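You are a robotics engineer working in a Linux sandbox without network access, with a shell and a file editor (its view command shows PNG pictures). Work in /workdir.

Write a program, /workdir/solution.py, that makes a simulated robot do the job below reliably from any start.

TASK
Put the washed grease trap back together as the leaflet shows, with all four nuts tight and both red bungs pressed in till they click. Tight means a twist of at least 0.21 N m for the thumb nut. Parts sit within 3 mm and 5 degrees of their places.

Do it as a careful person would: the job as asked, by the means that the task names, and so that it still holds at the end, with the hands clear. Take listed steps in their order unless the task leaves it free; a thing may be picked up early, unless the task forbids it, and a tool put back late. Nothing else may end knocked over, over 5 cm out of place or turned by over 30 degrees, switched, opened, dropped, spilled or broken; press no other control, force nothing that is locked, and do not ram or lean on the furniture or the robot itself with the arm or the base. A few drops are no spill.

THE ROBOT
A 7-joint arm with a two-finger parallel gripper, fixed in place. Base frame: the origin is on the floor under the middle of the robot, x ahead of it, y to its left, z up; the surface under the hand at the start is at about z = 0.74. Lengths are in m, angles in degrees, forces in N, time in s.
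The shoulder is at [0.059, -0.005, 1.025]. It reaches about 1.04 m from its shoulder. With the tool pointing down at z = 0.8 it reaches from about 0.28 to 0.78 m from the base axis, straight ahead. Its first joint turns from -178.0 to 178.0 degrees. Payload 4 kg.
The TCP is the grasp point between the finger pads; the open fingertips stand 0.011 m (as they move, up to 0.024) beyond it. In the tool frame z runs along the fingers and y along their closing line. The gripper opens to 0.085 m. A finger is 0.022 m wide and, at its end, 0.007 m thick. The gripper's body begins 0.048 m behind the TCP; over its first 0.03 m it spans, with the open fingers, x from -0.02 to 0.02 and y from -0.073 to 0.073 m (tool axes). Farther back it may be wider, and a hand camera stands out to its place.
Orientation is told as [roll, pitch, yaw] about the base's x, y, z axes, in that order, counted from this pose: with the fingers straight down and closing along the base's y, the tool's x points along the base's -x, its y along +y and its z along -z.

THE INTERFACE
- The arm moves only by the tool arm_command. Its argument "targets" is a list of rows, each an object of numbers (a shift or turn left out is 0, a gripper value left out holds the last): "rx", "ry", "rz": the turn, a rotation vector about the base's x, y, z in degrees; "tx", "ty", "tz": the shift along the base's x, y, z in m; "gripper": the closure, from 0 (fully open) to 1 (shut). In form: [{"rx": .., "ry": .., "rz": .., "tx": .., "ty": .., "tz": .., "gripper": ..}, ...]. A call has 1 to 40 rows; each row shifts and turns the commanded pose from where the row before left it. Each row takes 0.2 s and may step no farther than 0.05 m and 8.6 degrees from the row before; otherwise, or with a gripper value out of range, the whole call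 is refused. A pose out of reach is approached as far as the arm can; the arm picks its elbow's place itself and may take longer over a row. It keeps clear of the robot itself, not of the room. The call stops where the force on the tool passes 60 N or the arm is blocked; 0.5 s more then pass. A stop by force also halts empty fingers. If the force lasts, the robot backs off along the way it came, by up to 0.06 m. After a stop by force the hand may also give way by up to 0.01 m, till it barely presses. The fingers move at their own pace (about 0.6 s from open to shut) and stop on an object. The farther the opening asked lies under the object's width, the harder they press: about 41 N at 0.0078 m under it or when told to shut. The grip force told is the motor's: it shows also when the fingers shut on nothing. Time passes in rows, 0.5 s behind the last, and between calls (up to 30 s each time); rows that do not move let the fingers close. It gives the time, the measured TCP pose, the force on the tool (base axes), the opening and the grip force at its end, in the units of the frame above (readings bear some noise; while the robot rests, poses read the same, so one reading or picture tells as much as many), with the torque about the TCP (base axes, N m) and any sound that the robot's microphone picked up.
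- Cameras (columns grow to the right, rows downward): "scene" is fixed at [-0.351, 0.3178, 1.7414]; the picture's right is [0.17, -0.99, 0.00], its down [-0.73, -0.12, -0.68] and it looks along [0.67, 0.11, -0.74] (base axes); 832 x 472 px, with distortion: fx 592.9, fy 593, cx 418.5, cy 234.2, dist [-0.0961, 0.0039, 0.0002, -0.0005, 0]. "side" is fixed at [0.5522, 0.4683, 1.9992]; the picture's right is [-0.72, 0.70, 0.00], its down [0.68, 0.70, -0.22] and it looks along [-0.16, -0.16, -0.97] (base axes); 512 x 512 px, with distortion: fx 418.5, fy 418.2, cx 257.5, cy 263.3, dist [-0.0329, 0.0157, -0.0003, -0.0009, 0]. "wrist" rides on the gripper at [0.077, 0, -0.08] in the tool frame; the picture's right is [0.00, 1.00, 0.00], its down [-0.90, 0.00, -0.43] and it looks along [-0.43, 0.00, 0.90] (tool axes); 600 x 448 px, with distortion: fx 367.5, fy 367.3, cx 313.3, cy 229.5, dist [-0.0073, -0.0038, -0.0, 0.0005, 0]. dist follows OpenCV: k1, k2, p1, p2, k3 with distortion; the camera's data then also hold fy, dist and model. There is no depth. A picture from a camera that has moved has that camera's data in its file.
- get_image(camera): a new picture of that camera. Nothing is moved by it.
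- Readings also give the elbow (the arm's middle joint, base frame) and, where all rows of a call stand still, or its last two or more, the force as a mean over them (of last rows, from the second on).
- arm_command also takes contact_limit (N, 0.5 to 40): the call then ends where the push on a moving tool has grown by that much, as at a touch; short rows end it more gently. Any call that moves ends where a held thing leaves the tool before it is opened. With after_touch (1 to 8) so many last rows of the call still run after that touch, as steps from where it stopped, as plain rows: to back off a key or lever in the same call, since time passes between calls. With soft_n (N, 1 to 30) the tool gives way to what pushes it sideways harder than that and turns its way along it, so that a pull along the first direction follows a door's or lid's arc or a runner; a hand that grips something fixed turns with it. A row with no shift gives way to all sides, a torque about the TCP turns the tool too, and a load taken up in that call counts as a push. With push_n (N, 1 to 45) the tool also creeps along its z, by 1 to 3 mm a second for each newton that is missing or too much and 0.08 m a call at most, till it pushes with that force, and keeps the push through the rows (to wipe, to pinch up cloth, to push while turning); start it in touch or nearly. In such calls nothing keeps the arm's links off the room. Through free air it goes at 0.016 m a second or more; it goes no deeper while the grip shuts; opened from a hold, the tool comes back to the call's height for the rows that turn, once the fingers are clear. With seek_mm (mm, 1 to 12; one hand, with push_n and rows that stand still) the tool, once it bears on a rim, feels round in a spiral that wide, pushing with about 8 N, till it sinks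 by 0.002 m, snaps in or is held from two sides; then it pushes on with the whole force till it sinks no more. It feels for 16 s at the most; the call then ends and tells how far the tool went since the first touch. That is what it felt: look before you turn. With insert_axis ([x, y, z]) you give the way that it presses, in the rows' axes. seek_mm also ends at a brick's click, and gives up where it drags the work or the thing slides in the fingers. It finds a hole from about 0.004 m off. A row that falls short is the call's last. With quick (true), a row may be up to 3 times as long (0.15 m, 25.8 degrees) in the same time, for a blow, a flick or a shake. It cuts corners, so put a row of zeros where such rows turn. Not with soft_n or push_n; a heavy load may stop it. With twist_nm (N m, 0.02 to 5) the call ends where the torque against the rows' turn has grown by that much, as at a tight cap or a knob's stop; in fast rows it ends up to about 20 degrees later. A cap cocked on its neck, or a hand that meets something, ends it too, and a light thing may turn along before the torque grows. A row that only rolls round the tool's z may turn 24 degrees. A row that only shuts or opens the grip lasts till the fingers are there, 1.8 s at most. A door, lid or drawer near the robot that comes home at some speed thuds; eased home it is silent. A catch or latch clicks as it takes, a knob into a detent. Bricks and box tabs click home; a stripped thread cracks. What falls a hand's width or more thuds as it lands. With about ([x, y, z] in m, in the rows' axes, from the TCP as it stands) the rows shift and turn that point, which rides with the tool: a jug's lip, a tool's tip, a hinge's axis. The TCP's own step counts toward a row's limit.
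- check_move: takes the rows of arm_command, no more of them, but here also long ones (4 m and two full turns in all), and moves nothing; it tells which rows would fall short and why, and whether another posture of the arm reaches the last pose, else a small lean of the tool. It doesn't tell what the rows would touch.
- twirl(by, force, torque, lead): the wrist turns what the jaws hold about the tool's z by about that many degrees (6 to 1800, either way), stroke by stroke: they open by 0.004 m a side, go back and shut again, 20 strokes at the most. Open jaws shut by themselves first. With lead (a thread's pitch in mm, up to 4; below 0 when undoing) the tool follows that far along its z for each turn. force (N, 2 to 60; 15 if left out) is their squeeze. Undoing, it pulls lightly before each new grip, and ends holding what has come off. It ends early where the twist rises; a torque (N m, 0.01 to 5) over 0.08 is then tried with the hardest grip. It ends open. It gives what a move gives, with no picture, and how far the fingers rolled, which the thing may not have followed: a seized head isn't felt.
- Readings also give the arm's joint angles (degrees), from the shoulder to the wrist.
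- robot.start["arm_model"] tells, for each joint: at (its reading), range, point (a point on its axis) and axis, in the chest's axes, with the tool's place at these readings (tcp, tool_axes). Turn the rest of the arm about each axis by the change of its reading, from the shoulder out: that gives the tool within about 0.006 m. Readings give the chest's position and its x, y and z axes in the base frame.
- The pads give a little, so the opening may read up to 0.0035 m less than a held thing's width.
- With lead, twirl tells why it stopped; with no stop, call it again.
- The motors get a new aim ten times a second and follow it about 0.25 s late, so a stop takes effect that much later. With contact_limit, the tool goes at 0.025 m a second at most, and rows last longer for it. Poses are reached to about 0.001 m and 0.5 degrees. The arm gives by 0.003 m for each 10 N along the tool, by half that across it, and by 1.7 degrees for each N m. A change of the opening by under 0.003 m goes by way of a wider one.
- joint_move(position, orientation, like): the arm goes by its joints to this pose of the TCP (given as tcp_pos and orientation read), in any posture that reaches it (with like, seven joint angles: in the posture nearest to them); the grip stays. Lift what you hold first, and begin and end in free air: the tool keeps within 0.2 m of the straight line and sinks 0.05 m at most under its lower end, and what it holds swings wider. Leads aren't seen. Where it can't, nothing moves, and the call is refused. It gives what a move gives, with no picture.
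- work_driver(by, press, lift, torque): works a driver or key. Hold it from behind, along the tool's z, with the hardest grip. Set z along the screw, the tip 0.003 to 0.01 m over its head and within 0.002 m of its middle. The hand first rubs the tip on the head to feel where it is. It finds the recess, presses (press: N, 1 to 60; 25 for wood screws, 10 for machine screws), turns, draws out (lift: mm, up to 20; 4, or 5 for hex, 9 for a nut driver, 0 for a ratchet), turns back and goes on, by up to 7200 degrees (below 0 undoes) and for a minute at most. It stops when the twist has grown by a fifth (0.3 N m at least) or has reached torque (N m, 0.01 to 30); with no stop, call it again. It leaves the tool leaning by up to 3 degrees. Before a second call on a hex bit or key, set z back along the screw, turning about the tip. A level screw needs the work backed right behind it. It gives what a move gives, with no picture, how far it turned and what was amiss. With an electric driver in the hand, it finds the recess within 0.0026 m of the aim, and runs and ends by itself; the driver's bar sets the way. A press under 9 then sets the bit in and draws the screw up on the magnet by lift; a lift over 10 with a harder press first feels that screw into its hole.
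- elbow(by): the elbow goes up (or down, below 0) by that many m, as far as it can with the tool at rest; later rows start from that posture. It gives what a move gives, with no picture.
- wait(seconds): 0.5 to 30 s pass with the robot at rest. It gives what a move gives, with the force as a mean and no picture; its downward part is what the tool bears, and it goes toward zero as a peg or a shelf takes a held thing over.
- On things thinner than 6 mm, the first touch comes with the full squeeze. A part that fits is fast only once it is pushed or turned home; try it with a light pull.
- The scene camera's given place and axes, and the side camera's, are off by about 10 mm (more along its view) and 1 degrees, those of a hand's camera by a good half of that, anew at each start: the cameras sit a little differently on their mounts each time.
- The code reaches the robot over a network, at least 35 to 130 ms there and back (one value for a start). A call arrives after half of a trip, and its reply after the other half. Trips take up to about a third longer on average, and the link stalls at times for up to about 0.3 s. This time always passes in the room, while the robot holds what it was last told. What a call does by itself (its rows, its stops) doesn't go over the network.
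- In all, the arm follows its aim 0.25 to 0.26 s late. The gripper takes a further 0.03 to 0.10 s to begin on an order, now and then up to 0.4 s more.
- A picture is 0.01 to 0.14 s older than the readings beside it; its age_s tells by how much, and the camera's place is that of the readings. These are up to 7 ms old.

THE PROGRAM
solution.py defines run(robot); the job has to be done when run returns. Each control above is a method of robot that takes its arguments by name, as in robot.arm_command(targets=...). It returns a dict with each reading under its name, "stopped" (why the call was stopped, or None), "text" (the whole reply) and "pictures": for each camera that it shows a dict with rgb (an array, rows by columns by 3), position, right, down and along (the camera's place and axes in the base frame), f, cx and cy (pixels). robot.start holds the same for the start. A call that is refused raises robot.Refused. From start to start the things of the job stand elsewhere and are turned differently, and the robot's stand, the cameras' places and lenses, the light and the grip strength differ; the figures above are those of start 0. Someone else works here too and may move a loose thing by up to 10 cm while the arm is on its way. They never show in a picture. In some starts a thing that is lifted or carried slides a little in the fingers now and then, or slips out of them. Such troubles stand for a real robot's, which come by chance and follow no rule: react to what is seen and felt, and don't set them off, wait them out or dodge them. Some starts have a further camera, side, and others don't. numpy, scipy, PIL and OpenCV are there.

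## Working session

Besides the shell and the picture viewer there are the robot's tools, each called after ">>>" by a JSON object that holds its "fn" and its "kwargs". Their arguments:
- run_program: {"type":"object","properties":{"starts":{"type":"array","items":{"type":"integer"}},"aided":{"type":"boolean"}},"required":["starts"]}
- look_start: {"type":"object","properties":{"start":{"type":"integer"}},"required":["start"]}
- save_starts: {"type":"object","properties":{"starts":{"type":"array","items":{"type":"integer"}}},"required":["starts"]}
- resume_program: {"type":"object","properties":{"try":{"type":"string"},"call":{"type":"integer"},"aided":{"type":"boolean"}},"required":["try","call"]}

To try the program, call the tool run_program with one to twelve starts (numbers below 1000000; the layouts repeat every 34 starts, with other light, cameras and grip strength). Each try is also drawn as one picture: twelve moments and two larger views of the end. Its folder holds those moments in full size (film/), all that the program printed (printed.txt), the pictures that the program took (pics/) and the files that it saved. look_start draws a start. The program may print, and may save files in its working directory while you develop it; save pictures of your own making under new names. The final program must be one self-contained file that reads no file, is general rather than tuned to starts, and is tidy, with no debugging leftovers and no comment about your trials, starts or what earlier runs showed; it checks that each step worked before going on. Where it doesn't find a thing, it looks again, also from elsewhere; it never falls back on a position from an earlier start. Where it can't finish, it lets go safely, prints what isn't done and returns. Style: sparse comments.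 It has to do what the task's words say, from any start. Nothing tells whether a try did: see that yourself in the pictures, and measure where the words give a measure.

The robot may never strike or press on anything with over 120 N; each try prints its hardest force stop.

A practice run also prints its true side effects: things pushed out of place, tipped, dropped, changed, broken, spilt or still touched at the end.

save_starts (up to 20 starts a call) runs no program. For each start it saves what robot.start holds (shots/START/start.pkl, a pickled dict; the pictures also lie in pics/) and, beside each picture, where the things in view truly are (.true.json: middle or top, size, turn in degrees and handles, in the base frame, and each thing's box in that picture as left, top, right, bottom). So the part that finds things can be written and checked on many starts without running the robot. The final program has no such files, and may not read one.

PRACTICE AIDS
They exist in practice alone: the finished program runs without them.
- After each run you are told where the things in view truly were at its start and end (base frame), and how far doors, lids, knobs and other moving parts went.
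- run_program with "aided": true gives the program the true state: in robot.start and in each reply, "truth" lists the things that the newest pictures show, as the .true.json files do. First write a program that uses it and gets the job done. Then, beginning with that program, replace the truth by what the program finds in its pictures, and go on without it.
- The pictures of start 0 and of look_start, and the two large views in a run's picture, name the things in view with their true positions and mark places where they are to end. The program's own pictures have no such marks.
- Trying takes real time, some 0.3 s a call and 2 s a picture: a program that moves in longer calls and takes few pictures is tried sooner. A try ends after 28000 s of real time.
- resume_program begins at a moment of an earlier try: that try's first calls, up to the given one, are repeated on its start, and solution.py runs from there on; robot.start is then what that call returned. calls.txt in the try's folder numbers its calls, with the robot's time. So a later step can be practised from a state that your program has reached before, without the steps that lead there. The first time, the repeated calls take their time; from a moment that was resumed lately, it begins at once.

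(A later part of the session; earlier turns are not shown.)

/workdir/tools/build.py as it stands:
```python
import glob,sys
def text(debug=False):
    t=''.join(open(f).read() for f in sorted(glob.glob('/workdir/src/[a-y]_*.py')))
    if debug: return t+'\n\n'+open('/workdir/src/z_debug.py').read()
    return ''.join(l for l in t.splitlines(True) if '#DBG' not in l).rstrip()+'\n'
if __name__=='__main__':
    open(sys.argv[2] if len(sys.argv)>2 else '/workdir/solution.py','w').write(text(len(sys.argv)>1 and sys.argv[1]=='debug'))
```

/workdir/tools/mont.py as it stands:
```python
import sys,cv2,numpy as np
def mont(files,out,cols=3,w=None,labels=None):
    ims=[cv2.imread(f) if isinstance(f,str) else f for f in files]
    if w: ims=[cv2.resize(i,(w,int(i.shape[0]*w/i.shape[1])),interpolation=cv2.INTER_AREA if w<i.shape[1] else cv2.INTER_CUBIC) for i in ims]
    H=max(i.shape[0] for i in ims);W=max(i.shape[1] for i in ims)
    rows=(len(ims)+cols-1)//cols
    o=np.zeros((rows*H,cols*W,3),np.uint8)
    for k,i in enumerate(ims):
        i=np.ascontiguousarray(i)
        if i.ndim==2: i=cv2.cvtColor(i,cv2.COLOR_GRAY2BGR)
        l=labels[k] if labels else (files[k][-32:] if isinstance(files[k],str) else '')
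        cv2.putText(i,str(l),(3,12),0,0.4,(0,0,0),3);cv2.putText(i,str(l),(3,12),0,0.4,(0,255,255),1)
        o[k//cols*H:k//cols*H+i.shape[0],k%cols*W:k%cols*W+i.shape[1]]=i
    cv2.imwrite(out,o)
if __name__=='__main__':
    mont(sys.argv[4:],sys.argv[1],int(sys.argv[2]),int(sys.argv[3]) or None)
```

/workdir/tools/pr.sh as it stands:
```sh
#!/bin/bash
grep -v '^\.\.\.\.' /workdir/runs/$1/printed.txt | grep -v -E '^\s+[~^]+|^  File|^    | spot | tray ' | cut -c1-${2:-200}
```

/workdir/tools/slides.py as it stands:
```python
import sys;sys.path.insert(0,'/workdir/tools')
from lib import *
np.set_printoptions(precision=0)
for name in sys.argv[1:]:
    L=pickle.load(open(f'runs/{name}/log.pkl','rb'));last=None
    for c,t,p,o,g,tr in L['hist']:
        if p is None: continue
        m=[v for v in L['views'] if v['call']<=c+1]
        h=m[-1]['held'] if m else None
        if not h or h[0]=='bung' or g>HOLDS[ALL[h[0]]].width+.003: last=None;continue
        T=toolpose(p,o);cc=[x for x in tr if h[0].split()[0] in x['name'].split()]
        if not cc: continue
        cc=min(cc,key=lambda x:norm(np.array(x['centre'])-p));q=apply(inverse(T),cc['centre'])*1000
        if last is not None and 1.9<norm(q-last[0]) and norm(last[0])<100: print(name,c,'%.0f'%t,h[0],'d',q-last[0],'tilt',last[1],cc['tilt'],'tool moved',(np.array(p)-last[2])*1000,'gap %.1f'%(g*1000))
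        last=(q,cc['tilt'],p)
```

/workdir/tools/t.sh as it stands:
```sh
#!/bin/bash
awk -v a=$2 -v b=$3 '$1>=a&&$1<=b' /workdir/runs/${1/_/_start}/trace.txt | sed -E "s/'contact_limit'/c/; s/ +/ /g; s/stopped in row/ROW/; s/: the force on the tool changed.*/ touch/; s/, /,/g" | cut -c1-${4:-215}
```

View /workdir/v/a.png

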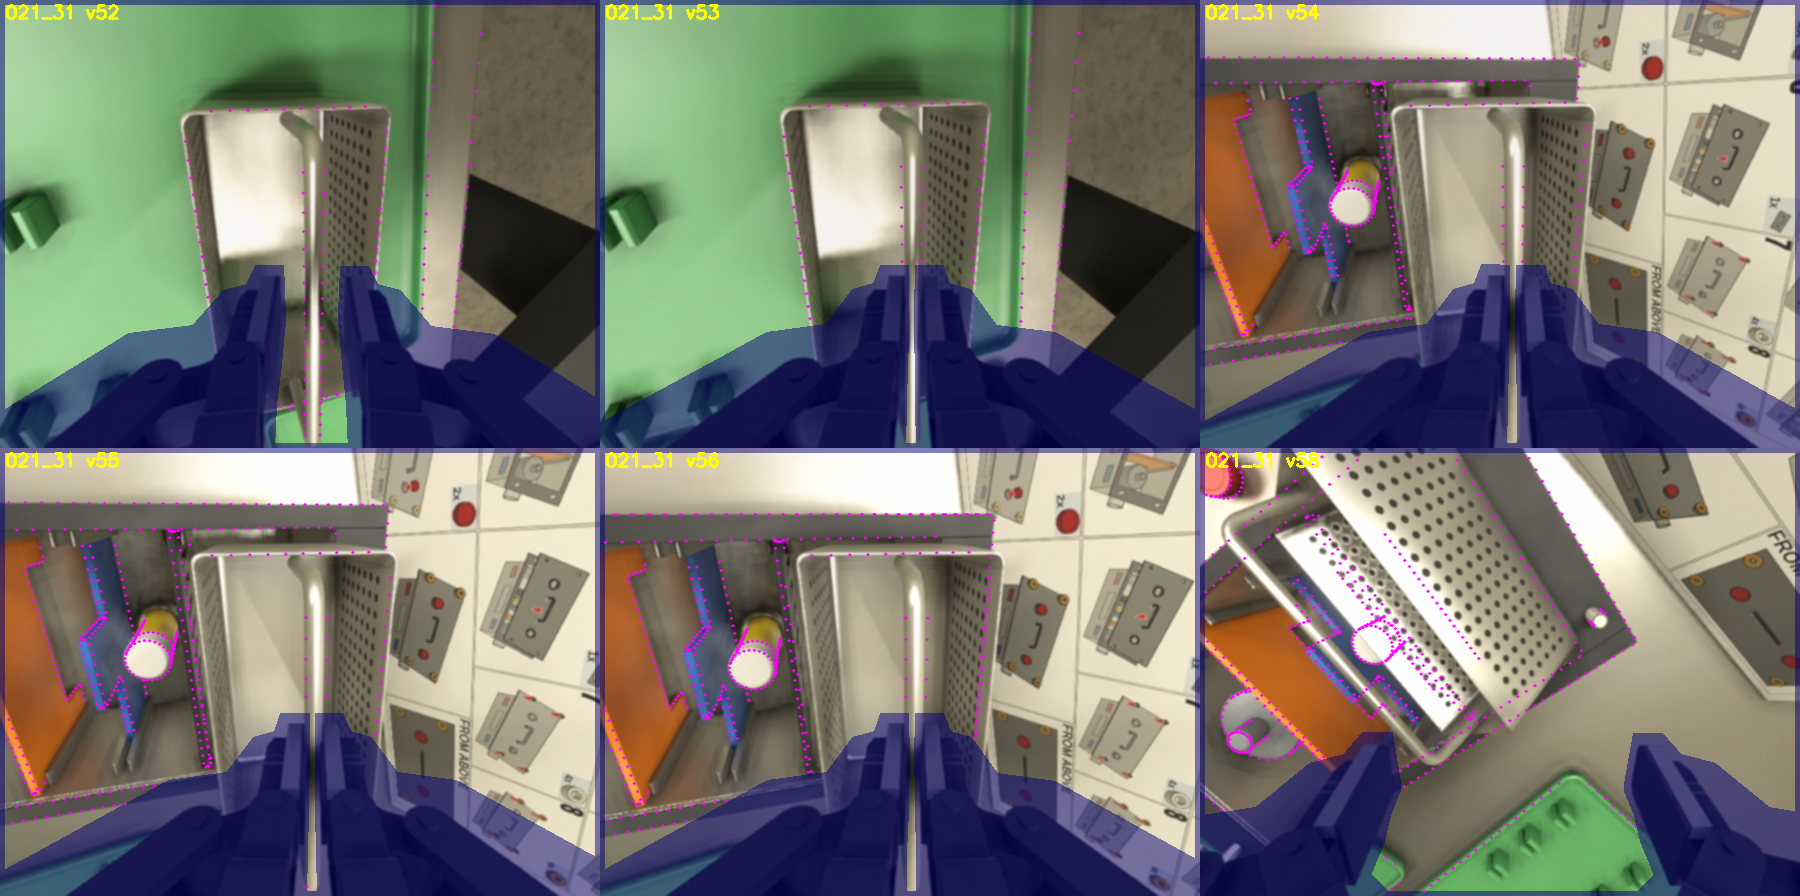

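```bash
cd /workdir; bash tools/pr.sh 021_start9 | sed -n '/===== lid/,$p' | head -90; python3 tools/slides.py $(cd runs; ls -d 021_* 020_*) 2>&1 | cut -c1-150 | tail -70
```

```text
208 v55 352s ===== lid
208 v55 352s chosen 4.17 tilt -23 [3.48 0.000 46.4] 27.4 [0.329 0.755 0.777] 1.06
210 v56 356s refine lid [-0.515 -0.531 -0.485] 0.985 0.821 <err -0.3 -0.5 -0.2 t1>
212 v57 358s refine lid [0.056 -0.095 0.116] 0.931 0.772 <err -0.3 -0.6 -0.1 t1>
214 v58 360s refine lid [0.165 0.072 0.119] 0.808 0.749 <err -0.2 -0.6 0.1 t1>
216 v59 362s grip 9.9 22.1 109 <err -0.2 -0.6 0.1 t1>
220 v60 370s in hand [-1.43 0.769 -4.02] 2.65 0.52 0.844 <err 1.0 -0.4 4.1 t3>
220 v60 370s SLID <err 0.3 -0.2 0.1 t3>
225 v61 376s in hand [1.39 -1.23 0.939] 3.55 0.379 0.864 <err -0.8 -0.3 -1.0 t4>
225 v61 376s SLID <err -0.2 -0.6 -0.1 t4>
225 v61 376s caught at 10.1 [-1.4 0.6 -5.4] <err -0.2 -0.6 -0.1 t4>
227 v62 377s in hand [0.575 -1.07 0.44] 3.93 0.489 0.871 <err -0.4 0.1 -0.4 t4>
227 v62 377s SLID <err -0.3 -0.3 -0.0 t4>
227 v62 377s caught at 10.1 [-0.9 -0.7 -3.4] <err -0.3 -0.3 -0.0 t4>
229 v63 379s in hand [0.442 -0.455 0.372] 3.72 0.693 0.868 <err -0.7 -0.1 -0.5 t4>
229 v63 379s SLID <err -0.5 -0.3 -0.1 t4>
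229 v63 379s caught at 10.1 [-1.2 1.3 -3.5] <err -0.5 -0.3 -0.1 t4>
231 v64 380s in hand [-0.122 -0.085 0.036] 3.9 0.874 0.874 <err -0.3 -0.1 -0.0 t4>
231 v64 380s caught at 10.2 [0.1 0.1 -2.4] <err -0.3 -0.1 -0.0 t4>
231 v64 380s seated 10.2 [0.1 0.1 -2.4] <err -0.3 -0.1 -0.0 t4>
234 v65 384s CHECK lid [1.28 0.582 1.66] 0.804 0.556 <err 0.5 -0.7 -8.5 t4>
236 v66 388s CHECK lid [0.831 0.314 3.29] 1.47 0.58 <err -0.1 -0.8 -6.8 t4>
238 v67 392s CHECK lid [0.969 0.181 3.28] 1.24 0.53 <err 0.0 -1.0 -6.8 t4>
240 v68 396s CHECK lid [1.29 0.045 3.58] 1.17 0.538 <err 0.3 -1.2 -6.5 t4>
242 v69 404s NOT CONFIRMED
242 v69 404s find again lid
258 v75 458s NOTE unwound [50.3 14.6 7.8 70.4 -2 95.1 1.9]
320 v103 685s NOTE fault it is nowhere to be seen None
348 v117 782s NOTE fault it is nowhere to be seen None
377 v131 882s NOTE fault it is nowhere to be seen None
408 v145 996s NOTE fault it is nowhere to be seen None
413 v146 1012s !!  stopped in row 19: the arm was blocked (arm near the robot's body); the commanded pose is now the measured one [0.3 -0.3 -0.5] 84.6
415 v146 1020s NOTE unwound [50.6 14.7 8.1 70.3 -2 95.3 2.2]
441 v159 1111s NOTE fault it is nowhere to be seen None
Not done (lid: it is nowhere to be seen). Still to fit: lid, collar, collar, collar, collar, nut, nut, nut, nut, bung, bung.
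442 v159 1113s END left 11 real 1.05e+03 cpu 200
020_start12 848 1357 nut d [-35.   1. -21.] tilt 0 0 tool moved [-29. -20. -21.] gap 27.9
020_start16 192 318 basket d [-0. -1.  7.] tilt 0 1 tool moved [116. 357.  74.] gap 5.7
020_start16 303 479 collar d [ 0. -1. -2.] tilt 0 0 tool moved [277. -86. 109.] gap 17.4
020_start16 336 537 nut d [-2.  0.  0.] tilt 1 0 tool moved [ -0.  35. -23.] gap 27.5
020_start16 603 1197 nut d [-38.  -0. -18.] tilt 0 0 tool moved [-33.  11. -22.] gap 27.5
020_start17 418 723 nut d [-0.  0. 12.] tilt 0 0 tool moved [-1.  0. 12.] gap 27.6
020_start17 419 724 nut d [ 0. -0. 40.] tilt 0 0 tool moved [ 0. -0. 40.] gap 27.6
020_start19 193 326 basket d [ 0. -2. -0.] tilt 0 2 tool moved [  4.   1. -98.] gap 5.7
020_start19 251 410 collar d [ 0.  0. -2.] tilt 0 1 tool moved [114. 383. 108.] gap 17.7
020_start7 36 87 standpipe d [-0.  0.  4.] tilt 0 0 tool moved [-88. 489.  80.] gap 30.6
020_start7 103 181 bell d [ -2.  -8. 185.] tilt 0 0 tool moved [  1.   1. 133.] gap 7.5
020_start7 210 363 black baffle d [-5. -1. 12.] tilt 0 1 tool moved [-0. -1. 13.] gap 0.0
020_start7 255 422 basket d [  1.  -0. 154.] tilt 0 0 tool moved [ -0.   1. 101.] gap 0.1
020_start7 484 865 nut d [-2.  0. 11.] tilt 0 0 tool moved [ 0.  1. 11.] gap 28.0
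020_start7 485 866 nut d [-7. -0. 40.] tilt 0 0 tool moved [ 2.  1. 41.] gap 28.0
020_start9 176 301 black baffle d [-0. -3.  0.] tilt 0 3 tool moved [ 0.  0. 40.] gap 4.0
021_start20 572 1251 nut d [ 1. -0. -1.] tilt 0 1 tool moved [-28. -22. -22.] gap 27.2
021_start21 84 165 bell d [-0.  0.  4.] tilt 0 0 tool moved [ 1.  0. 41.] gap 15.7
021_start21 231 385 collar d [ 0. -0. -3.] tilt 0 0 tool moved [-1. -1. 40.] gap 17.2
021_start25 264 431 collar d [ 1.  0. -3.] tilt 0 1 tool moved [ 28. 293. 106.] gap 16.9
021_start27 111 189 bell d [-1.  0.  8.] tilt 0 0 tool moved [-0. -1. 12.] gap 16.0
021_start27 222 363 lid d [-1. -0.  2.] tilt 0 2 tool moved [ 207. -302.   82.] gap 9.8
021_start30 162 278 black baffle d [-1.  0.  4.] tilt 0 0 tool moved [-128.  204.   74.] gap 4.1
021_start30 229 379 collar d [ 0. -0. -3.] tilt 0 0 tool moved [ 339. -117.  109.] gap 17.6
021_start31 145 245 blue baffle d [-1. -1.  7.] tilt 0 0 tool moved [-136.  292.   73.] gap 4.1
021_start31 192 321 basket d [-1.  4.  4.] tilt 0 4 tool moved [ -9. 441.  73.] gap 5.5
021_start32 118 198 bell d [-1. -0. 10.] tilt 0 0 tool moved [-1.  1. 10.] gap 16.2
021_start32 286 440 collar d [-1.  1. -3.] tilt 0 0 tool moved [ 93. 309. 108.] gap 17.5
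021_start33 295 477 collar d [-1. -5. 52.] tilt 4 0 tool moved [ 0.  1. 42.] gap 9.2
021_start33 411 1194 collar d [-30. -29. 142.] tilt 13 3 tool moved [ 53.  19. 102.] gap 9.5
021_start9 119 213 orange baffle d [-2. -0. 12.] tilt 2 2 tool moved [ 0.  0. 12.] gap 3.7
021_start9 121 220 orange baffle d [-2.  0.  5.] tilt 1 1 tool moved [-207.  117.   74.] gap 3.7
021_start9 219 370 lid d [-1. -1.  4.] tilt 1 3 tool moved [ 165. -333.   83.] gap 9.9
021_start9 224 376 lid d [-0. -0. -2.] tilt 1 4 tool moved [ -0.   1. -14.] gap 9.9
```

```bash
cd /workdir; python3 tools/show.py 3 021_9:60,61,64,65,66,68; bash tools/t.sh 021_9 216 234; cat tools/lib.py; cat tools/show.py
```

```text
217 363.0 n1 {c: 9} p[0.3266,0.7518,0.8131] miss[ 0.2 -0.6 -0.5] [-0.2 0. -0. ] F[-0.3 -0.1 -5. ] T[-0.02,-0.02,0.0] g9.9/22 j[ 76 69 1 36 14 57 -40] 
218 364.2 n3 p[0.3252,0.7514,0.8532] miss[-1.2 -1. -0.4] [-0.2 0.1 -0. ] F[ 0.9 -0.8 -4.3] T[0.02,-0.02,0.0] g9.9/22 j[ 76 66 0 34 14 62 -38] 
219 370.0 n25 p[0.4902,0.4179,0.9357] miss[0.7 1.1 0.2] [ 0.1 0.1 -0.1] F[ 0.47 -0.1 -4.71] T[-0.01,-0.03,-0.04] g9.9/22 j[ 16 52 -39 61 6 74 86] 
221 371.5 n3 {c: 4} p[0.4897,0.4182,0.9306] miss[ 0.6 0.9 -0.1] [0.3 0.2 0.2] F[ 0.41 -0.05 -4.7 ] T[-0.02,0.0,0.0] g9.9/22 j[ 17 51 -38 62 8 72 86] 
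222 372.7 n3 {c: 4} p[0.4894,0.4174,0.9301] miss[ 0.3 0.1 -0.6] [ 0.3 -0.3 -0.3] F[ 0.2 -0.22 -4.49] T[0.01,0.01,-0.05] g9.9/22 j[ 17 50 -38 63 8 71 85] 
223 374.0 n3 {c: 4} p[0.4893,0.4176,0.9305] miss[ 0.2 0.3 -0.2] [-0.3 -0.2 0.2] F[ 0.02 -0.1 -4.23] T[0.01,0.03,0.01] g9.9/22 j[ 17 51 -38 62 8 72 85] 
224 375.6 n2 {c: 4} p[0.4889,0.4186,0.9168] miss[-0.2 1.3 12.1] [-0.2 -0.2 -0.1] F[-1.4 0.6 -5.4] T[0.06,0.02,-0.02] g9.9/22 j[ 17 52 -38 64 8 70 85] ROW 1 touch
226 377.3 n2 {c: 8} p[0.4893,0.4187,0.9164] miss[-0.3 2.3 12.8] [-1.2 -1.2 0.1] F[-0.9 -0.7 -3.4] T[0.04,0.08,0.01] g9.9/22 j[ 16 52 -38 63 7 70 86] ROW 2 touch
228 378.9 n2 {c: 8} p[0.4893,0.4185,0.9159] miss[-0.8 2.5 12.8] [-2.1 -1.7 0.3] F[-1.2 1.3 -3.5] T[0.05,0.07,0.06] g9.9/22 j[ 15 53 -39 63 6 70 87] ROW 1 touch
230 380.5 n2 {c: 9} p[0.4894,0.4186,0.916] miss[-0.9 2.7 13.4] [-2.8 -2.8 0.3] F[ 0.1 0.1 -2.4] T[0.08,0.11,0.04] g9.9/21 j[ 15 52 -39 64 7 70 87] ROW 1 touch
232 381.9 n1 p[0.4893,0.4187,0.9161] miss[0. 0.2 0.1] [-0.5 -0.9 0. ] F[-0.01 -0.31 -0.51] T[-0.02,0.01,0.03] g14.3/0 j[ 16 52 -39 64 7 70 87] 
233 383.7 n6 p[0.4885,0.4184,0.9856] miss[-0.2 0.4 -0.4] [-0.5 -0.9 0. ] F[-0.2 0.1 0.19] T[0.03,-0.02,0.02] g14.3/0 j[ 17 49 -39 57 6 79 85] 
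import sys,pickle,time,glob
sys.path.insert(0,'/workdir/tools')
from mont import mont
for _f in sorted(glob.glob('/workdir/src/[a-y]_*.py')): exec(compile(open(_f).read(),_f,'exec'))
def log(*a): print(*a)
np.set_printoptions(precision=3,suppress=True,linewidth=170)
STARTS=(0,2,4,5,8,11,13,18,22,24,26,29)
def toolpose(p,o):
    T=shift(p);T[:3,:3]=Rotation.from_euler('xyz',o,degrees=True).as_matrix();return T@FINGERS_DOWN
def load(run):
    V=pickle.load(open(f'/workdir/runs/{run}/views.pkl','rb'));cam=Camera()
    views=[View(v,cam,toolpose(v['tcp'],v['ori']),v.get('gap',.085)) for v in V];cam.balance(views)
    T={}
    for v in V:
        for t in v.get('truth') or []: T[(t['name'],tuple(np.round(t['centre'],2)))]=t
    return views,cam,list(T.values())
def draw(view,things,z=1,crop=None,others=None):
    im=view.rgb[...,::-1].astype(np.uint8).copy(); im[view.free==0]//=2; im[view.free==0,0]+=60
    lo=np.zeros(2,int)
    if crop is not None:
        u=view.pixels(view.outline(things[0])[0]);c=(u.min(0)+u.max(0))/2;h=(u.max(0)-u.min(0)).max()/2+15
        lo=np.clip(c-h,0,(560,400)).astype(int);hi=np.clip(c+h,lo+30,view.size).astype(int);im=im[lo[1]:hi[1],lo[0]:hi[0]];z=crop/max(hi-lo)
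    im=cv2.resize(im,None,fx=z,fy=z,interpolation=cv2.INTER_CUBIC)
    for t in things:
        if not len(t.shape.edges): continue
        ok=view.visible_edges(t,[o for o in (things if others is None else others) if o is not t])
        for q in view.pixels(view.outline(t)[0])[ok]: cv2.circle(im,tuple(np.round(((q-lo+.5)*z-.5)*16).astype(int)),14,(255,0,255),-1,cv2.LINE_AA,4)
    return im
def he(cam): return np.r_[cam.offset[:3,3]*1000,turn_between(np.eye(4),cam.offset)]
ALL={s.name:s for s in (TANK,LID,BASKET,ORANGE,BLUE,BLACK,BELL,CARTRIDGE,STANDPIPE,BUNG,NUT,COLLAR,LEAFLET,BENCH)}
def shape_of(t):
    return next(s for n,s in ALL.items() if n.split()[0] in t['name'].split())
def true_thing(t):
    sh=shape_of(t);return Thing(sh,stand(*t['centre'][:2],t['foot_top_z'][0] if not t['tilt'] else t['centre'][2]-sh.height/2,t['yaw']))
def undump(L): return [Thing(TRAYS[i] if n=='tray' else ALL[n],p) for n,i,p in L]
class Run:
    def __init__(s,name):
        s.dir=glob.glob(f'/workdir/runs/{name}*')[0] if '_' not in name else f'/workdir/runs/{name}'
        s.L=pickle.load(open(s.dir+'/log.pkl','rb'));s.cam=Camera();s.cam.offset,s.cam.white=s.L['offset'],s.L['white'];s.M=s.L['views']
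        s.files=sorted(glob.glob(s.dir+'/pics/*_wrist.png'),key=lambda f:int(f.split('/')[-1].split('_')[0]))[-len(s.M):]
    def view(s,i):
        m=s.M[i];rgb=cv2.imread(s.files[i])[...,::-1]
        return View(dict(m,rgb=rgb),s.cam,m['tool'],m['gap'])
    def things(s,i): return undump(s.M[i]['things'])
    def held(s,i):
        h=s.M[i]['held'];return [Thing(ALL[h[0]],s.M[i]['tool']@h[1])] if h else []
import sys;sys.path.insert(0,'/workdir/tools')
from lib import *
import os
ims=[];R={}
for a in sys.argv[2:]:
    r,i=a.split(':');R.setdefault(r,None);R[r]=R[r] or Run(r.replace('_','_start'));r=R[r]
    for i in i.split(','):
        raw=i.endswith('r');i=int(i.rstrip('r'))
        im=cv2.imread(r.files[i]) if raw else draw(r.view(i),r.things(i)+r.held(i))
        cv2.putText(im,a.split(':')[0]+' v%d'%i,(5,18),0,.6,(0,255,255),2);ims.append(im)
c=int(sys.argv[1]);ims+=[ims[0]*0]*(-len(ims)%c)
if os.path.exists('v/a.png'): os.remove('v/a.png')
cv2.imwrite('v/a.png',np.vstack([np.hstack(ims[k:k+c]) for k in range(0,len(ims),c)]))
```

View /workdir/v/a.png

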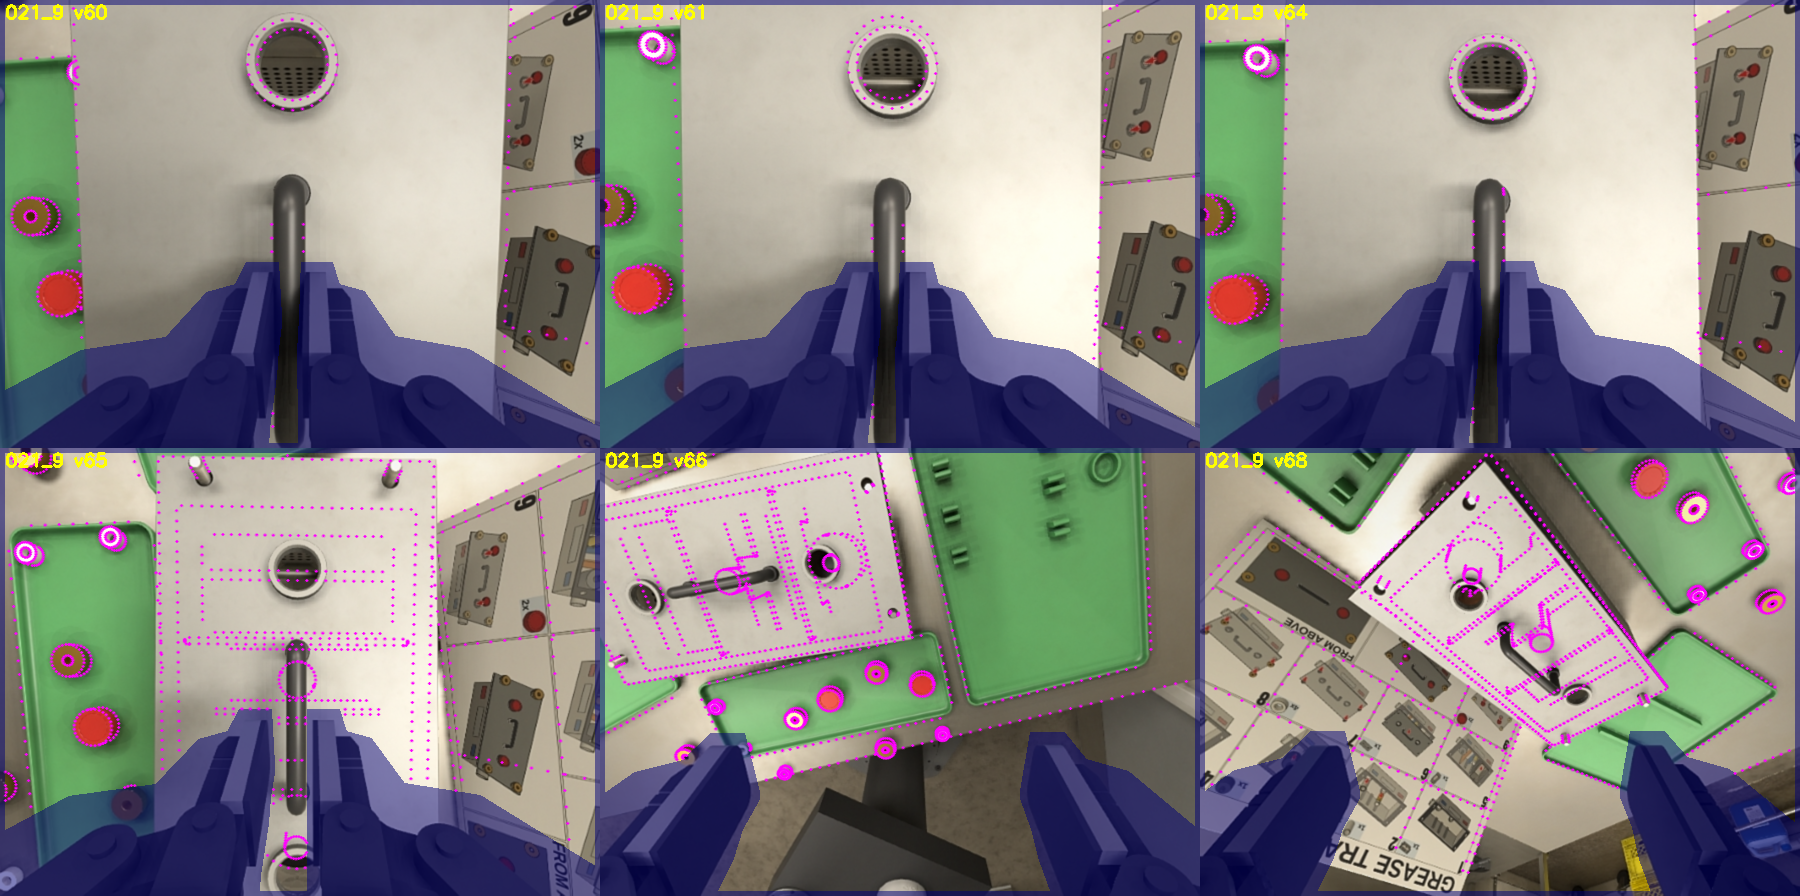

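```bash
cd /workdir; bash tools/pr.sh 021_start33 | grep -n "====="; bash tools/pr.sh 021_start33 | awk '$1>=286' | head -100 | cut -c1-150
```

```text
4:24 v10 49s ===== standpipe
18:53 v17 112s ===== cartridge
29:76 v23 151s ===== bell
40:97 v29 184s ===== orange baffle
53:126 v36 226s ===== blue baffle
64:150 v42 262s ===== black baffle
77:178 v49 303s ===== basket
88:197 v55 335s ===== lid
97:219 v61 368s ===== collar
109:240 v67 399s ===== collar
121:262 v73 430s ===== collar
133:284 v79 463s ===== collar
286 v80 467s refine collar [0.237 -0.857 -1.26] 0.000 0.791 <err 0.7 -0.3 -0.3 t0>
288 v81 470s refine collar [0.027 -0.050 0.000] 0.000 0.734 <err 0.7 -0.4 -0.3 t0>
290 v82 472s refine collar [0.051 -0.088 0.000] 0.000 0.665 <err 0.8 -0.4 -0.3 t0>
293 v83 475s grip 17.6 33.3 26 <err 0.8 -0.4 -0.3 t0>
295 v83 477s !!  stopped in row 3: the held thing left the tool; the commanded pose is now the measured one [-0.2 0.4 0.7] 9.2
295 v83 477s NOTE fault it slipped out of the fingers <err 3.7 3.0 51.4 t0>
297 v83 480s find again collar
302 v85 487s NOTE gone nut [0.361 0.255 0.744] 0.103
359 v111 894s !!  an: row 11 (row 11: joint 3, 7 at its end (1 is at the shoulder); short by 0.001 m and 4.0 degrees) [-0.4 0.5 -0.1] 85.4
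360 v111 895s !!  an: row 1 (row 1: joint 3, 7 at its end (1 is at the shoulder); short by 0.02 m and 1.0 degrees) [0.6 0.000 -0.7] 85.4
366 v112 930s NOTE unwound [50.4 14.4 7.9 70.6 -1.9 94.9 1.8]
376 v117 1006s NOTE fault it is nowhere to be seen None
399 v128 1166s chosen 12.5 tilt 0 [-0.000 -3 25.3] 35.5 [0.279 0.3 0.749] 0.000
401 v129 1182s refine collar [0.679 -1.3 -0.683] 0.000 0.823 <err 0.5 -0.5 -1.3 t0>
403 v130 1184s refine collar [0.043 -0.001 0.000] 0.000 0.726 <err 0.6 -0.5 -1.3 t0>
405 v131 1186s refine collar [0.153 -0.053 0.000] 0.000 0.552 <err 0.7 -0.5 -1.3 t0>
408 v132 1189s grip 17.9 34.8 30 <err 0.9 -0.4 -0.3 t0>
411 v132 1194s !! heard: thud stopped in row 9: the held thing left the tool; the commanded pose is now the measured one [-0.1 0.6 -0.3] 9.5
411 v132 1194s NOTE fault it slipped out of the fingers <far>
413 v132 1197s find again collar
417 v134 1202s NOTE gone bung [0.373 0.351 0.744] 0.014
417 v134 1202s NOTE gone nut [0.296 0.343 0.744] 0.016
417 v134 1202s NOTE gone nut [0.352 0.251 0.744] 0.072
421 v136 1214s NOTE gone nut [0.167 0.453 0.745] 0.148
424 v136 1229s NOTE unwound [49.8 14.5 7.1 70.6 -1.7 94.9 1.8]
428 v138 1240s NOTE gone bung [0.225 0.489 0.743] 0.023
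428 v138 1240s NOTE gone nut [0.27 0.462 0.744] 0.241
461 v153 1515s chosen 14.4 tilt 0 [6 -0.000 25.3] 35.5 [0.323 0.275 0.749] 0.000
464 v154 1530s refine collar [-2.93 0.341 -0.078] 0.000 0.514 <err -5.1 -4.0 -10.3 t3>
466 v155 1532s refine collar [-0.633 -0.684 0.000] 0.000 0.447 <err -5.7 -4.7 -10.3 t3>
468 v155 1536s find again collar
473 v156 1550s NOTE unwound [51.7 14.6 9.6 70.3 -2.3 95.4 2.6]
488 v162 1625s !!  an: row 31 (row 31: joint 6, 7 at its end (1 is at the shoulder); short by 0.023 m and 0.0 degrees) [-0.9 0.1 -0.7] 85
489 v162 1626s !!  an: row 1 (row 1: joint 6, 7 at its end (1 is at the shoulder); short by 0.02 m and 0.0 degrees) [0.2 0.5 -0.1] 85.2
490 v162 1627s !!  an: row 1 (row 1: joint 6, 7 at its end (1 is at the shoulder); short by 0.022 m and 0.0 degrees) [-0.5 -0.3 0.1] 84.9
491 v162 1628s !!  an: row 1 (row 1: joint 6, 7 at its end (1 is at the shoulder); short by 0.019 m and 0.0 degrees) [-0.9 0.5 -0.4] 84.9
492 v162 1637s NOTE unwound [49.2 14.6 6.2 70.4 -1.4 95.1 1.9]
522 v176 1856s chosen 12.5 tilt 0 [3 -0.000 25.3] 35.5 [0.322 0.279 0.749] 0.000
525 v177 1870s refine collar [1.79 -1.62 -0.155] 0.000 0.301 <err -1.6 -1.3 -10.3 t3>
526 v177 1872s find again collar
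531 v178 1890s NOTE unwound [50.4 14.6 7.9 70.4 -1.9 95.2 2.2]
572 v198 2167s chosen 14.2 tilt 0 [6 -0.000 25.3] 35.5 [0.323 0.275 0.749] 0.000
574 v199 2181s refine collar [-2.7 0.383 -0.035] 0.000 0.491 <err -4.8 -3.8 -10.3 t3>
576 v200 2184s refine collar [-0.779 -0.857 0.000] 0.000 0.444 <err -5.6 -4.7 -10.3 t3>
578 v200 2187s find again collar
622 v221 2491s chosen 14.1 tilt 0 [6 -0.000 25.3] 35.5 [0.323 0.275 0.749] 0.000
624 v222 2503s refine collar [-3.08 0.195 -0.088] 0.000 0.531 <err -5.1 -3.9 -10.3 t3>
626 v223 2506s refine collar [-0.366 -0.522 0.000] 0.000 0.424 <err -5.5 -4.4 -10.3 t3>
628 v223 2509s find again collar
673 v244 2813s chosen 14.2 tilt 0 [6 -0.000 25.3] 35.5 [0.323 0.275 0.749] 0.000
675 v245 2826s refine collar [-2.39 0.244 -0.122] 0.000 0.529 <err -4.6 -3.8 -10.3 t3>
677 v246 2829s refine collar [-0.832 -0.739 0.000] 0.000 0.392 <err -5.5 -4.6 -10.3 t3>
679 v246 2832s find again collar
696 v253 2903s !!  an: row 31 (row 31: joint 6, 7 at its end (1 is at the shoulder); short by 0.026 m and 0.0 degrees) [-1.1 0.5 0.3] 84.8
697 v253 2904s !!  an: row 1 (row 1: joint 6, 7 at its end (1 is at the shoulder); short by 0.019 m and 0.0 degrees) [-0.1 0.000 -1] 84.8
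698 v253 2914s NOTE unwound [47.6 14.7 4 70.2 -1 95.3 1.1]
728 v267 3131s chosen 14.1 tilt 0 [6 -0.000 25.3] 35.5 [0.323 0.275 0.749] 0.000
730 v268 3142s refine collar [-3.12 0.617 -0.071] 0.000 0.52 <err -4.9 -3.7 -10.3 t3>
732 v269 3144s refine collar [-0.73 -1.05 0.000] 0.000 0.435 <err -5.6 -4.8 -10.3 t3>
734 v269 3148s find again collar
751 v276 3214s !!  an: row 31 (row 31: joint 6, 7 at its end (1 is at the shoulder); short by 0.026 m and 0.0 degrees) [0.1 -0.4 -0.2] 85.1
752 v276 3214s !!  an: row 1 (row 1: joint 6, 7 at its end (1 is at the shoulder); short by 0.021 m and 0.0 degrees) [-0.4 -0.2 0.4] 85.1
753 v276 3224s NOTE unwound [47.9 14.6 4.6 70.3 -1.2 95.1 1.3]
785 v290 3448s chosen 14.1 tilt 0 [6 -0.000 25.3] 35.5 [0.319 0.279 0.749] 0.000
787 v291 3461s refine collar [0.946 -3.56 -0.199] 0.000 0.524 <err -4.7 -3.9 -10.3 t3>
789 v292 3464s refine collar [-0.757 -0.676 0.000] 0.000 0.472 <err -5.4 -4.6 -10.3 t3>
791 v292 3467s find again collar
808 v299 3542s !!  an: row 31 (row 31: joint 6, 7 at its end (1 is at the shoulder); short by 0.027 m and 0.0 degrees) [-0.9 -0.5 -0.1] 84.7
809 v299 3543s !!  an: row 1 (row 1: joint 6, 7 at its end (1 is at the shoulder); short by 0.02 m and 0.0 degrees) [-0.2 0.1 -0.5] 84.7
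810 v299 3552s NOTE unwound [48.8 14.7 5.7 70.2 -1.4 95.2 1.5]
840 v313 3784s chosen 14.1 tilt 0 [6 -0.000 25.3] 35.5 [0.323 0.275 0.749] 0.000
842 v314 3797s refine collar [-2.98 0.28 -0.079] 0.000 0.541 <err -5.0 -3.9 -10.3 t3>
844 v315 3800s refine collar [-0.368 -0.637 0.000] 0.000 0.413 <err -5.4 -4.5 -10.3 t3>
846 v315 3803s find again collar
893 v336 4085s chosen 14.1 tilt 0 [6 -0.000 25.3] 35.5 [0.323 0.275 0.749] 0.000
895 v337 4097s refine collar [-2.91 0.083 -0.106] 0.000 0.521 <err -4.9 -4.1 -10.3 t3>
897 v338 4100s refine collar [-0.372 -0.596 0.000] 0.000 0.388 <err -5.2 -4.7 -10.3 t3>
899 v338 4103s find again collar
943 v359 4396s chosen 14.3 tilt 0 [6 -0.000 25.3] 35.5 [0.323 0.275 0.749] 0.000
945 v360 4409s refine collar [-2.55 0.405 -0.105] 0.000 0.516 <err -4.8 -3.8 -10.3 t3>
947 v361 4411s refine collar [-0.654 -1.06 0.000] 0.000 0.454 <err -5.5 -4.8 -10.3 t3>
949 v361 4415s find again collar
966 v368 4489s !!  an: row 30 (row 30: joint 6, 7 at its end (1 is at the shoulder); short by 0.006 m and 0.0 degrees) [0.3 -0.4 -0.1] 85.3
967 v368 4490s !!  an: row 1 (row 1: joint 6, 7 at its end (1 is at the shoulder); short by 0.018 m and 0.0 degrees) [-0.9 0.9 0.5] 85.3
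968 v368 4499s NOTE unwound [48.2 14.6 4.8 70.5 -1.1 95 1.1]
998 v381 4743s NOTE fault it could not be picked up None
1002 v383 4759s chosen 17 tilt 0 [6 -0.000 25.3] 35.5 [0.32 0.275 0.748] 0.000
1004 v384 4773s refine collar [-0.286 0.107 0.739] 0.000 0.536 <err -4.8 -3.8 -10.3 t3>
1006 v385 4775s refine collar [-0.512 -0.563 0.000] 0.000 0.402 <err -5.4 -4.4 -10.3 t3>
1008 v385 4779s find again collar
1052 v406 5032s chosen 15.6 tilt 0 [6 -0.000 25.3] 35.5 [0.321 0.275 0.749] 0.000
1054 v407 5044s refine collar [-1.06 -0.195 0.060] 0.000 0.528 <err -5.0 -3.8 -10.3 t3>
1056 v408 5046s refine collar [-0.698 -0.734 0.000] 0.000 0.463 <err -5.7 -4.6 -10.3 t3>
1058 v408 5050s find again collar
1104 v429 5357s chosen 14.2 tilt 0 [6 -0.000 25.3] 35.5 [0.322 0.275 0.749] 0.000
1107 v430 5372s refine collar [-2.33 -0.245 -0.044] 0.000 0.511 <err -4.9 -3.9 -10.3 t3>
1109 v431 5374s refine collar [-0.469 -0.537 0.000] 0.000 0.432 <err -5.3 -4.5 -10.3 t3>
1111 v431 5377s find again collar
1157 v452 5677s chosen 21.2 tilt 0 [6 -0.000 25.3] 35.5 [0.319 0.274 0.749] 0.000
1159 v453 5690s refine collar [1.13 0.823 -0.030] 0.000 0.493 <err -4.6 -3.8 -10.3 t3>
```

```bash
cd /workdir; python3 tools/show.py 3 021_33:83,84,85,133,134,155; bash tools/t.sh 021_33 292 297; bash tools/t.sh 021_33 407 413;  awk '$1>=297 && $1<=330' runs/021_start33/printed.txt | cut -c1-140 | head -40
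```

```text
292 474.6 n1 p[0.2846,0.299,0.7703] miss[ 0. -0.1 0.4] [-0. -0.1 -0.1] F[-0.36 -0.02 0.31] T[-0.03,-0.02,0.01] g17.6/33 j[ 37 38 -23 120 31 28 42] 
294 475.8 n1 {c: 9} p[0.2842,0.2986,0.7814] miss[-0.4 -0.5 -0.5] [-0.2 0. -0.3] F[ 0. -0.4 -3.9] T[-0.11,0.08,-0.05] g18.2/33 j[ 36 37 -24 119 30 30 43] 
295 477.4 n3 p[0.2845,0.2994,0.823] miss[-0.1 0.3 1.1] [-0. -0.1 -0.1] F[-0.2 0.4 0.7] T[0.01,0.01,-0.02] g9.2/0 j[ 32 32 -29 117 26 37 46] ROW 3: the held thing left the tool; the commanded pose is now the measured
296 478.5 n1 p[0.2845,0.2994,0.8229] miss[ 0. 0. -0.1] [0. 0. 0.] F[ 0.04 -0.2 -0.38] T[-0.01,-0.02,-0.03] g22.1/0 j[ 32 32 -29 117 26 37 46] 
297 480.3 n6 p[0.2845,0.2977,0.8923] miss[ 0.1 -1.6 -0.7] [0. 0. 0.] F[-0.18 0.13 0.43] T[-0.01,0.01,0.0] g22.1/0 j[ 27 25 -35 113 19 48 53] 
407 1189.1 n1 p[0.2815,0.2969,0.7701] miss[-0.5 0.9 0.2] [ 0.3 -0.1 0. ] F[-0.76 0.43 2.08] T[0.12,-0.07,-0.03] g17.9/35 j[ 48 36 -6 121 9 24 73] 
409 1190.4 n1 {c: 9} p[0.2813,0.2962,0.7792] miss[-0.7 0.2 -2.7] [-0.4 0.1 0.1] F[-0.1 0.1 -4.7] T[-0.18,0.09,0.02] g17.9/35 j[ 48 35 -7 120 9 26 74] 
410 1191.6 n3 p[0.2813,0.2973,0.8213] miss[-0.7 1.3 -0.6] [-0.2 0.2 -0.1] F[ 0.4 -0.2 -3.4] T[-0.12,0.15,-0.02] g17.9/35 j[ 48 29 -7 118 6 34 76] 
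411 1194.0 n20 p[0.3343,0.3164,0.9231] miss[-226.8 -86.4 -4. ] [ 0.2 -0.1 46.4] F[-0.1 0.6 -0.3] T[-0.07,-0.01,0.0] g9.5/0 j[ 43 23 -8 102 3 55 72] heard: thud ROW 9: the held thing left the tool; the commanded pose
412 1195.0 n1 p[0.3342,0.3165,0.9234] miss[-0.1 0.1 0.3] [ 0.1 -0.1 -0. ] F[-0.34 -0.22 -0.15] T[-0.02,0.0,0.0] g22.0/0 j[ 43 23 -8 103 3 55 72] 
413 1196.9 n6 p[0.3343,0.3163,0.9929] miss[ 0.1 -0. -0.2] [ 0.1 -0.1 -0. ] F[0.07 0.38 0.67] T[-0.01,-0.02,0.01] g22.0/0 j[42 18 -8 95 3 67 72] 
297 v83 480s find again collar
302 v85 487s tray moved [-1.48 1.51 0.000] 0.672
302 v85 487s tray moved [-3.46 -1.94 0.000] 0.71
302 v85 487s NOTE gone nut [0.361 0.255 0.744] 0.103
302 v85 487s spot collar [0.328 0.262 0.864] 0.000 0.000 <far>
302 v85 487s spot nut [0.353 0.25 0.752] 0.000 0.866 <far>
304 v86 492s spot collar [0.19 0.295 0.744] 0.000 0.099 <far>
306 v87 498s spot collar [0.407 0.219 0.751] 52.3 0.238 <far>
308 v88 506s spot collar [0.407 0.219 0.751] 52 0.248 <far>
310 v89 513s tray moved [3.18 0.891 0.000] 0.764
310 v89 513s spot collar [0.335 0.236 0.747] 91.2 0.243 <far>
310 v89 513s spot collar [0.34 0.232 0.747] 92.4 0.192 <far>
312 v90 529s spot collar [0.722 0.223 0.748] 0.000 0.233 <far>
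314 v91 548s spot collar [0.722 0.223 0.748] 0.000 0.233 <far>
316 v92 567s spot collar [0.721 0.227 0.748] 0.000 0.251 <far>
318 v93 584s spot collar [0.721 0.227 0.748] 0.000 0.251 <far>
320 v94 599s spot collar [0.721 0.227 0.748] 0.000 0.251 <far>
322 v95 616s spot collar [0.34 0.232 0.746] 89.6 0.18 <far>
325 v96 638s spot collar [0.34 0.232 0.746] 89.6 0.18 <far>
327 v97 658s spot collar [0.34 0.232 0.746] 89.6 0.18 <far>
329 v98 673s spot collar [0.34 0.232 0.746] 89.6 0.18 <far>
```

View /workdir/v/a.png

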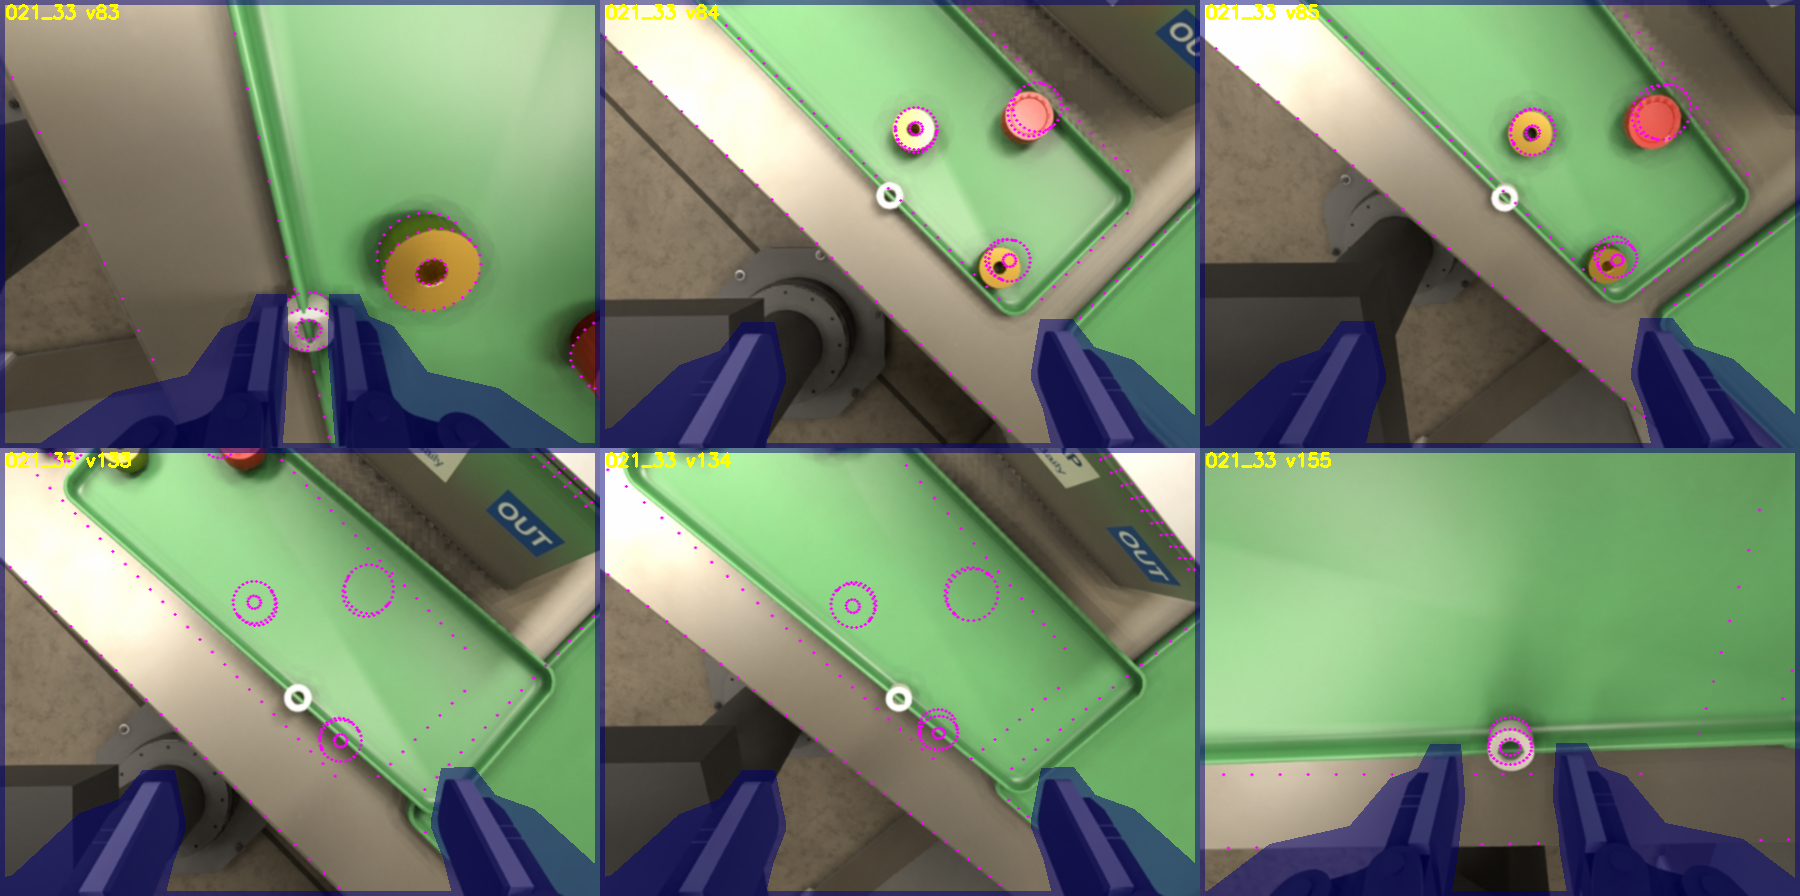

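```bash
cd /workdir; cat tools/world.py; python3 tools/world.py 021 2>&1 | tail -3; ls v/w*.pkl | wc -l; ls v/w*.pkl | tr '\n' ' '; sed -n 1,40p tools/offplan.py; cat tools/res.py
```

```text
import sys,pickle,glob
for d in sorted(glob.glob('/workdir/runs/%s*'%sys.argv[1])):
    s=int(d.split('start')[1]);L=pickle.load(open(d+'/log.pkl','rb'))
    if not L['snaps'] or s>39 or L['snaps'][0]['left']<18: continue
    S=L['snaps'][0];pickle.dump([('tank',0,S['tank'])]+S['fixtures']+S['loose'],open(f'/workdir/v/w{s}.pkl','wb'))
35
v/w0.pkl v/w1.pkl v/w10.pkl v/w11.pkl v/w12.pkl v/w13.pkl v/w14.pkl v/w15.pkl v/w16.pkl v/w17.pkl v/w18.pkl v/w19.pkl v/w2.pkl v/w20.pkl v/w21.pkl v/w22.pkl v/w23.pkl v/w24.pkl v/w25.pkl v/w26.pkl v/w27.pkl v/w28.pkl v/w29.pkl v/w3.pkl v/w30.pkl v/w31.pkl v/w32.pkl v/w33.pkl v/w4.pkl v/w5.pkl v/w6.pkl v/w7.pkl v/w8.pkl v/w9.pkl v/worlds.pkl import sys;sys.path.insert(0,'/workdir/tools')
import lib,os
from lib import *
out=[];lib.log=lambda *a:out.append(a);lib.trace=lambda *a:None
PL=[];lib.describe=lambda p,seat:PL.append((p,'%.0f'%p.cost+('D' if p.drag is not None else '(%d)'%round(np.degrees(np.arcsin(-(p.thing.pose@p.grasp)[2,0])))+('' if p.seat is seat else 'V%d'%p.seat.angle))))
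class Fake:
    def __init__(s,st):
        s.start=pickle.load(open(f'shots/{st}/start.pkl','rb'));s.pose=toolpose(s.start['tcp_pos'],s.start['orientation']);s.gap=.085;s.j7=s.start['joint angles'][6];s.ext=[0,0,180,0]
    def arm_command(s,targets,**k):
        a=s.job.arm
        for r in targets:
            s.pose=shift([r.get(c,0) for c in('tx','ty','tz')])@swing(s.pose[:3,3],[r.get(c,0) for c in('rx','ry','rz')])@s.pose
            if 'gripper' in r: s.gap=max(.085*(1-r['gripper']),s.width)
            st,b,ro=a.posture(s.pose);s.j7+=wrap(ro-s.j7);s.ext=[max(s.ext[0],st*1000),max(s.ext[1],b),min(s.ext[2],b),max(s.ext[3],abs(s.j7))]
        return s.wait()
    Refused=KeyError
    def wait(s,**k):
        return {'tcp_pos':s.pose[:3,3],'orientation':Rotation.from_matrix((s.pose@FINGERS_DOWN)[:3,:3]).as_euler('xyz',degrees=True),'finger_gap':s.gap,'wrist_force':[0,0,0],'torque':[0,0,0],'grip_force':0,'stopped':None,'text':'','joint angles':[0]*6+[s.j7]}
def world(s):
    r=Fake(s);j=r.job=Job(r);sc=j.scene;T=undump(pickle.load(open(f'v/w{s}.pkl','rb')));r.width=0
    sc.tank=T[0];sc.bench=T[1];sc.fixtures=[t for t in T[1:] if t.shape not in PARTS];sc.loose=[t for t in T if t.shape in PARTS]
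    for t in sc.loose:
        if t.shape is not LID: t.pose[2,3]=sc.floor_under(t.middle)
    j.arm.follow([raised(j.arm.aim,1.15-j.arm.aim[2,3])]);sc.look=lambda:None;j.arm.facing=heading(sc.bench.pose[:,0]);h=j.hand
    sc.refine=lambda t,v:t;sc.track_tank=lambda *a:True;sc.track_trays=lambda *a:0;lib.traced=lambda *a:lib.NUT;h.check_grip=lambda:None;h.aim_at_mark=lambda *a:np.eye(4)
    def again(t):
        if t not in sc.loose:
            if slant(t.pose)<40: t.pose=shift(t.middle)
            t.pose=raised(t.pose,sc.floor_under(t.middle+.012*Z)-t.bottom);sc.loose.append(t)
        else: t.pose=shift(PL[-1][0].drag)@t.pose
    sc.find_again=again
    return r,j
HAVE=sorted(int(f[3:-4]) for f in glob.glob('v/w[0-9]*.pkl'))
if __name__=='__main__':
  for s in [int(a) for a in sys.argv[1:]] or HAVE:
    r,j=world(s);sc=j.scene;h=j.hand
    o=f'{s}:';t0=time.time()
    for seat in leaflet_steps(sc.tank):
        if not any(t.shape is seat.shape for t in sc.loose): o+=' none';continue
        r.width=HOLDS[seat.shape].width;PL.clear();err=''
# usage: res.py [exp.py] RUN:CALL[:COUNT] ...   builds a debug solution that resumes at these snapshots
import sys,pickle,base64;sys.path.insert(0,'/workdir/tools')
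import build
S=[];exp=''
for a in sys.argv[1:]:
    if a.endswith('.py'): exp+=open(a).read();continue
    r,c,*n=a.split(':');L=pickle.load(open('/workdir/runs/%s/log.pkl'%r.replace('_','_start'),'rb'))
    st=min(L['snaps'],key=lambda s:abs(s['call']-int(c)));st['count']=int(n[0]) if n else 99;st['name']=r;S.append(st);print(r,'call',st['call'],'left',st['left'])
open('/workdir/solution.py','w').write(build.text(True).replace('RESUME=None','RESUME=%r'%base64.b64encode(pickle.dumps(S)).decode())+'\n'+exp)
```

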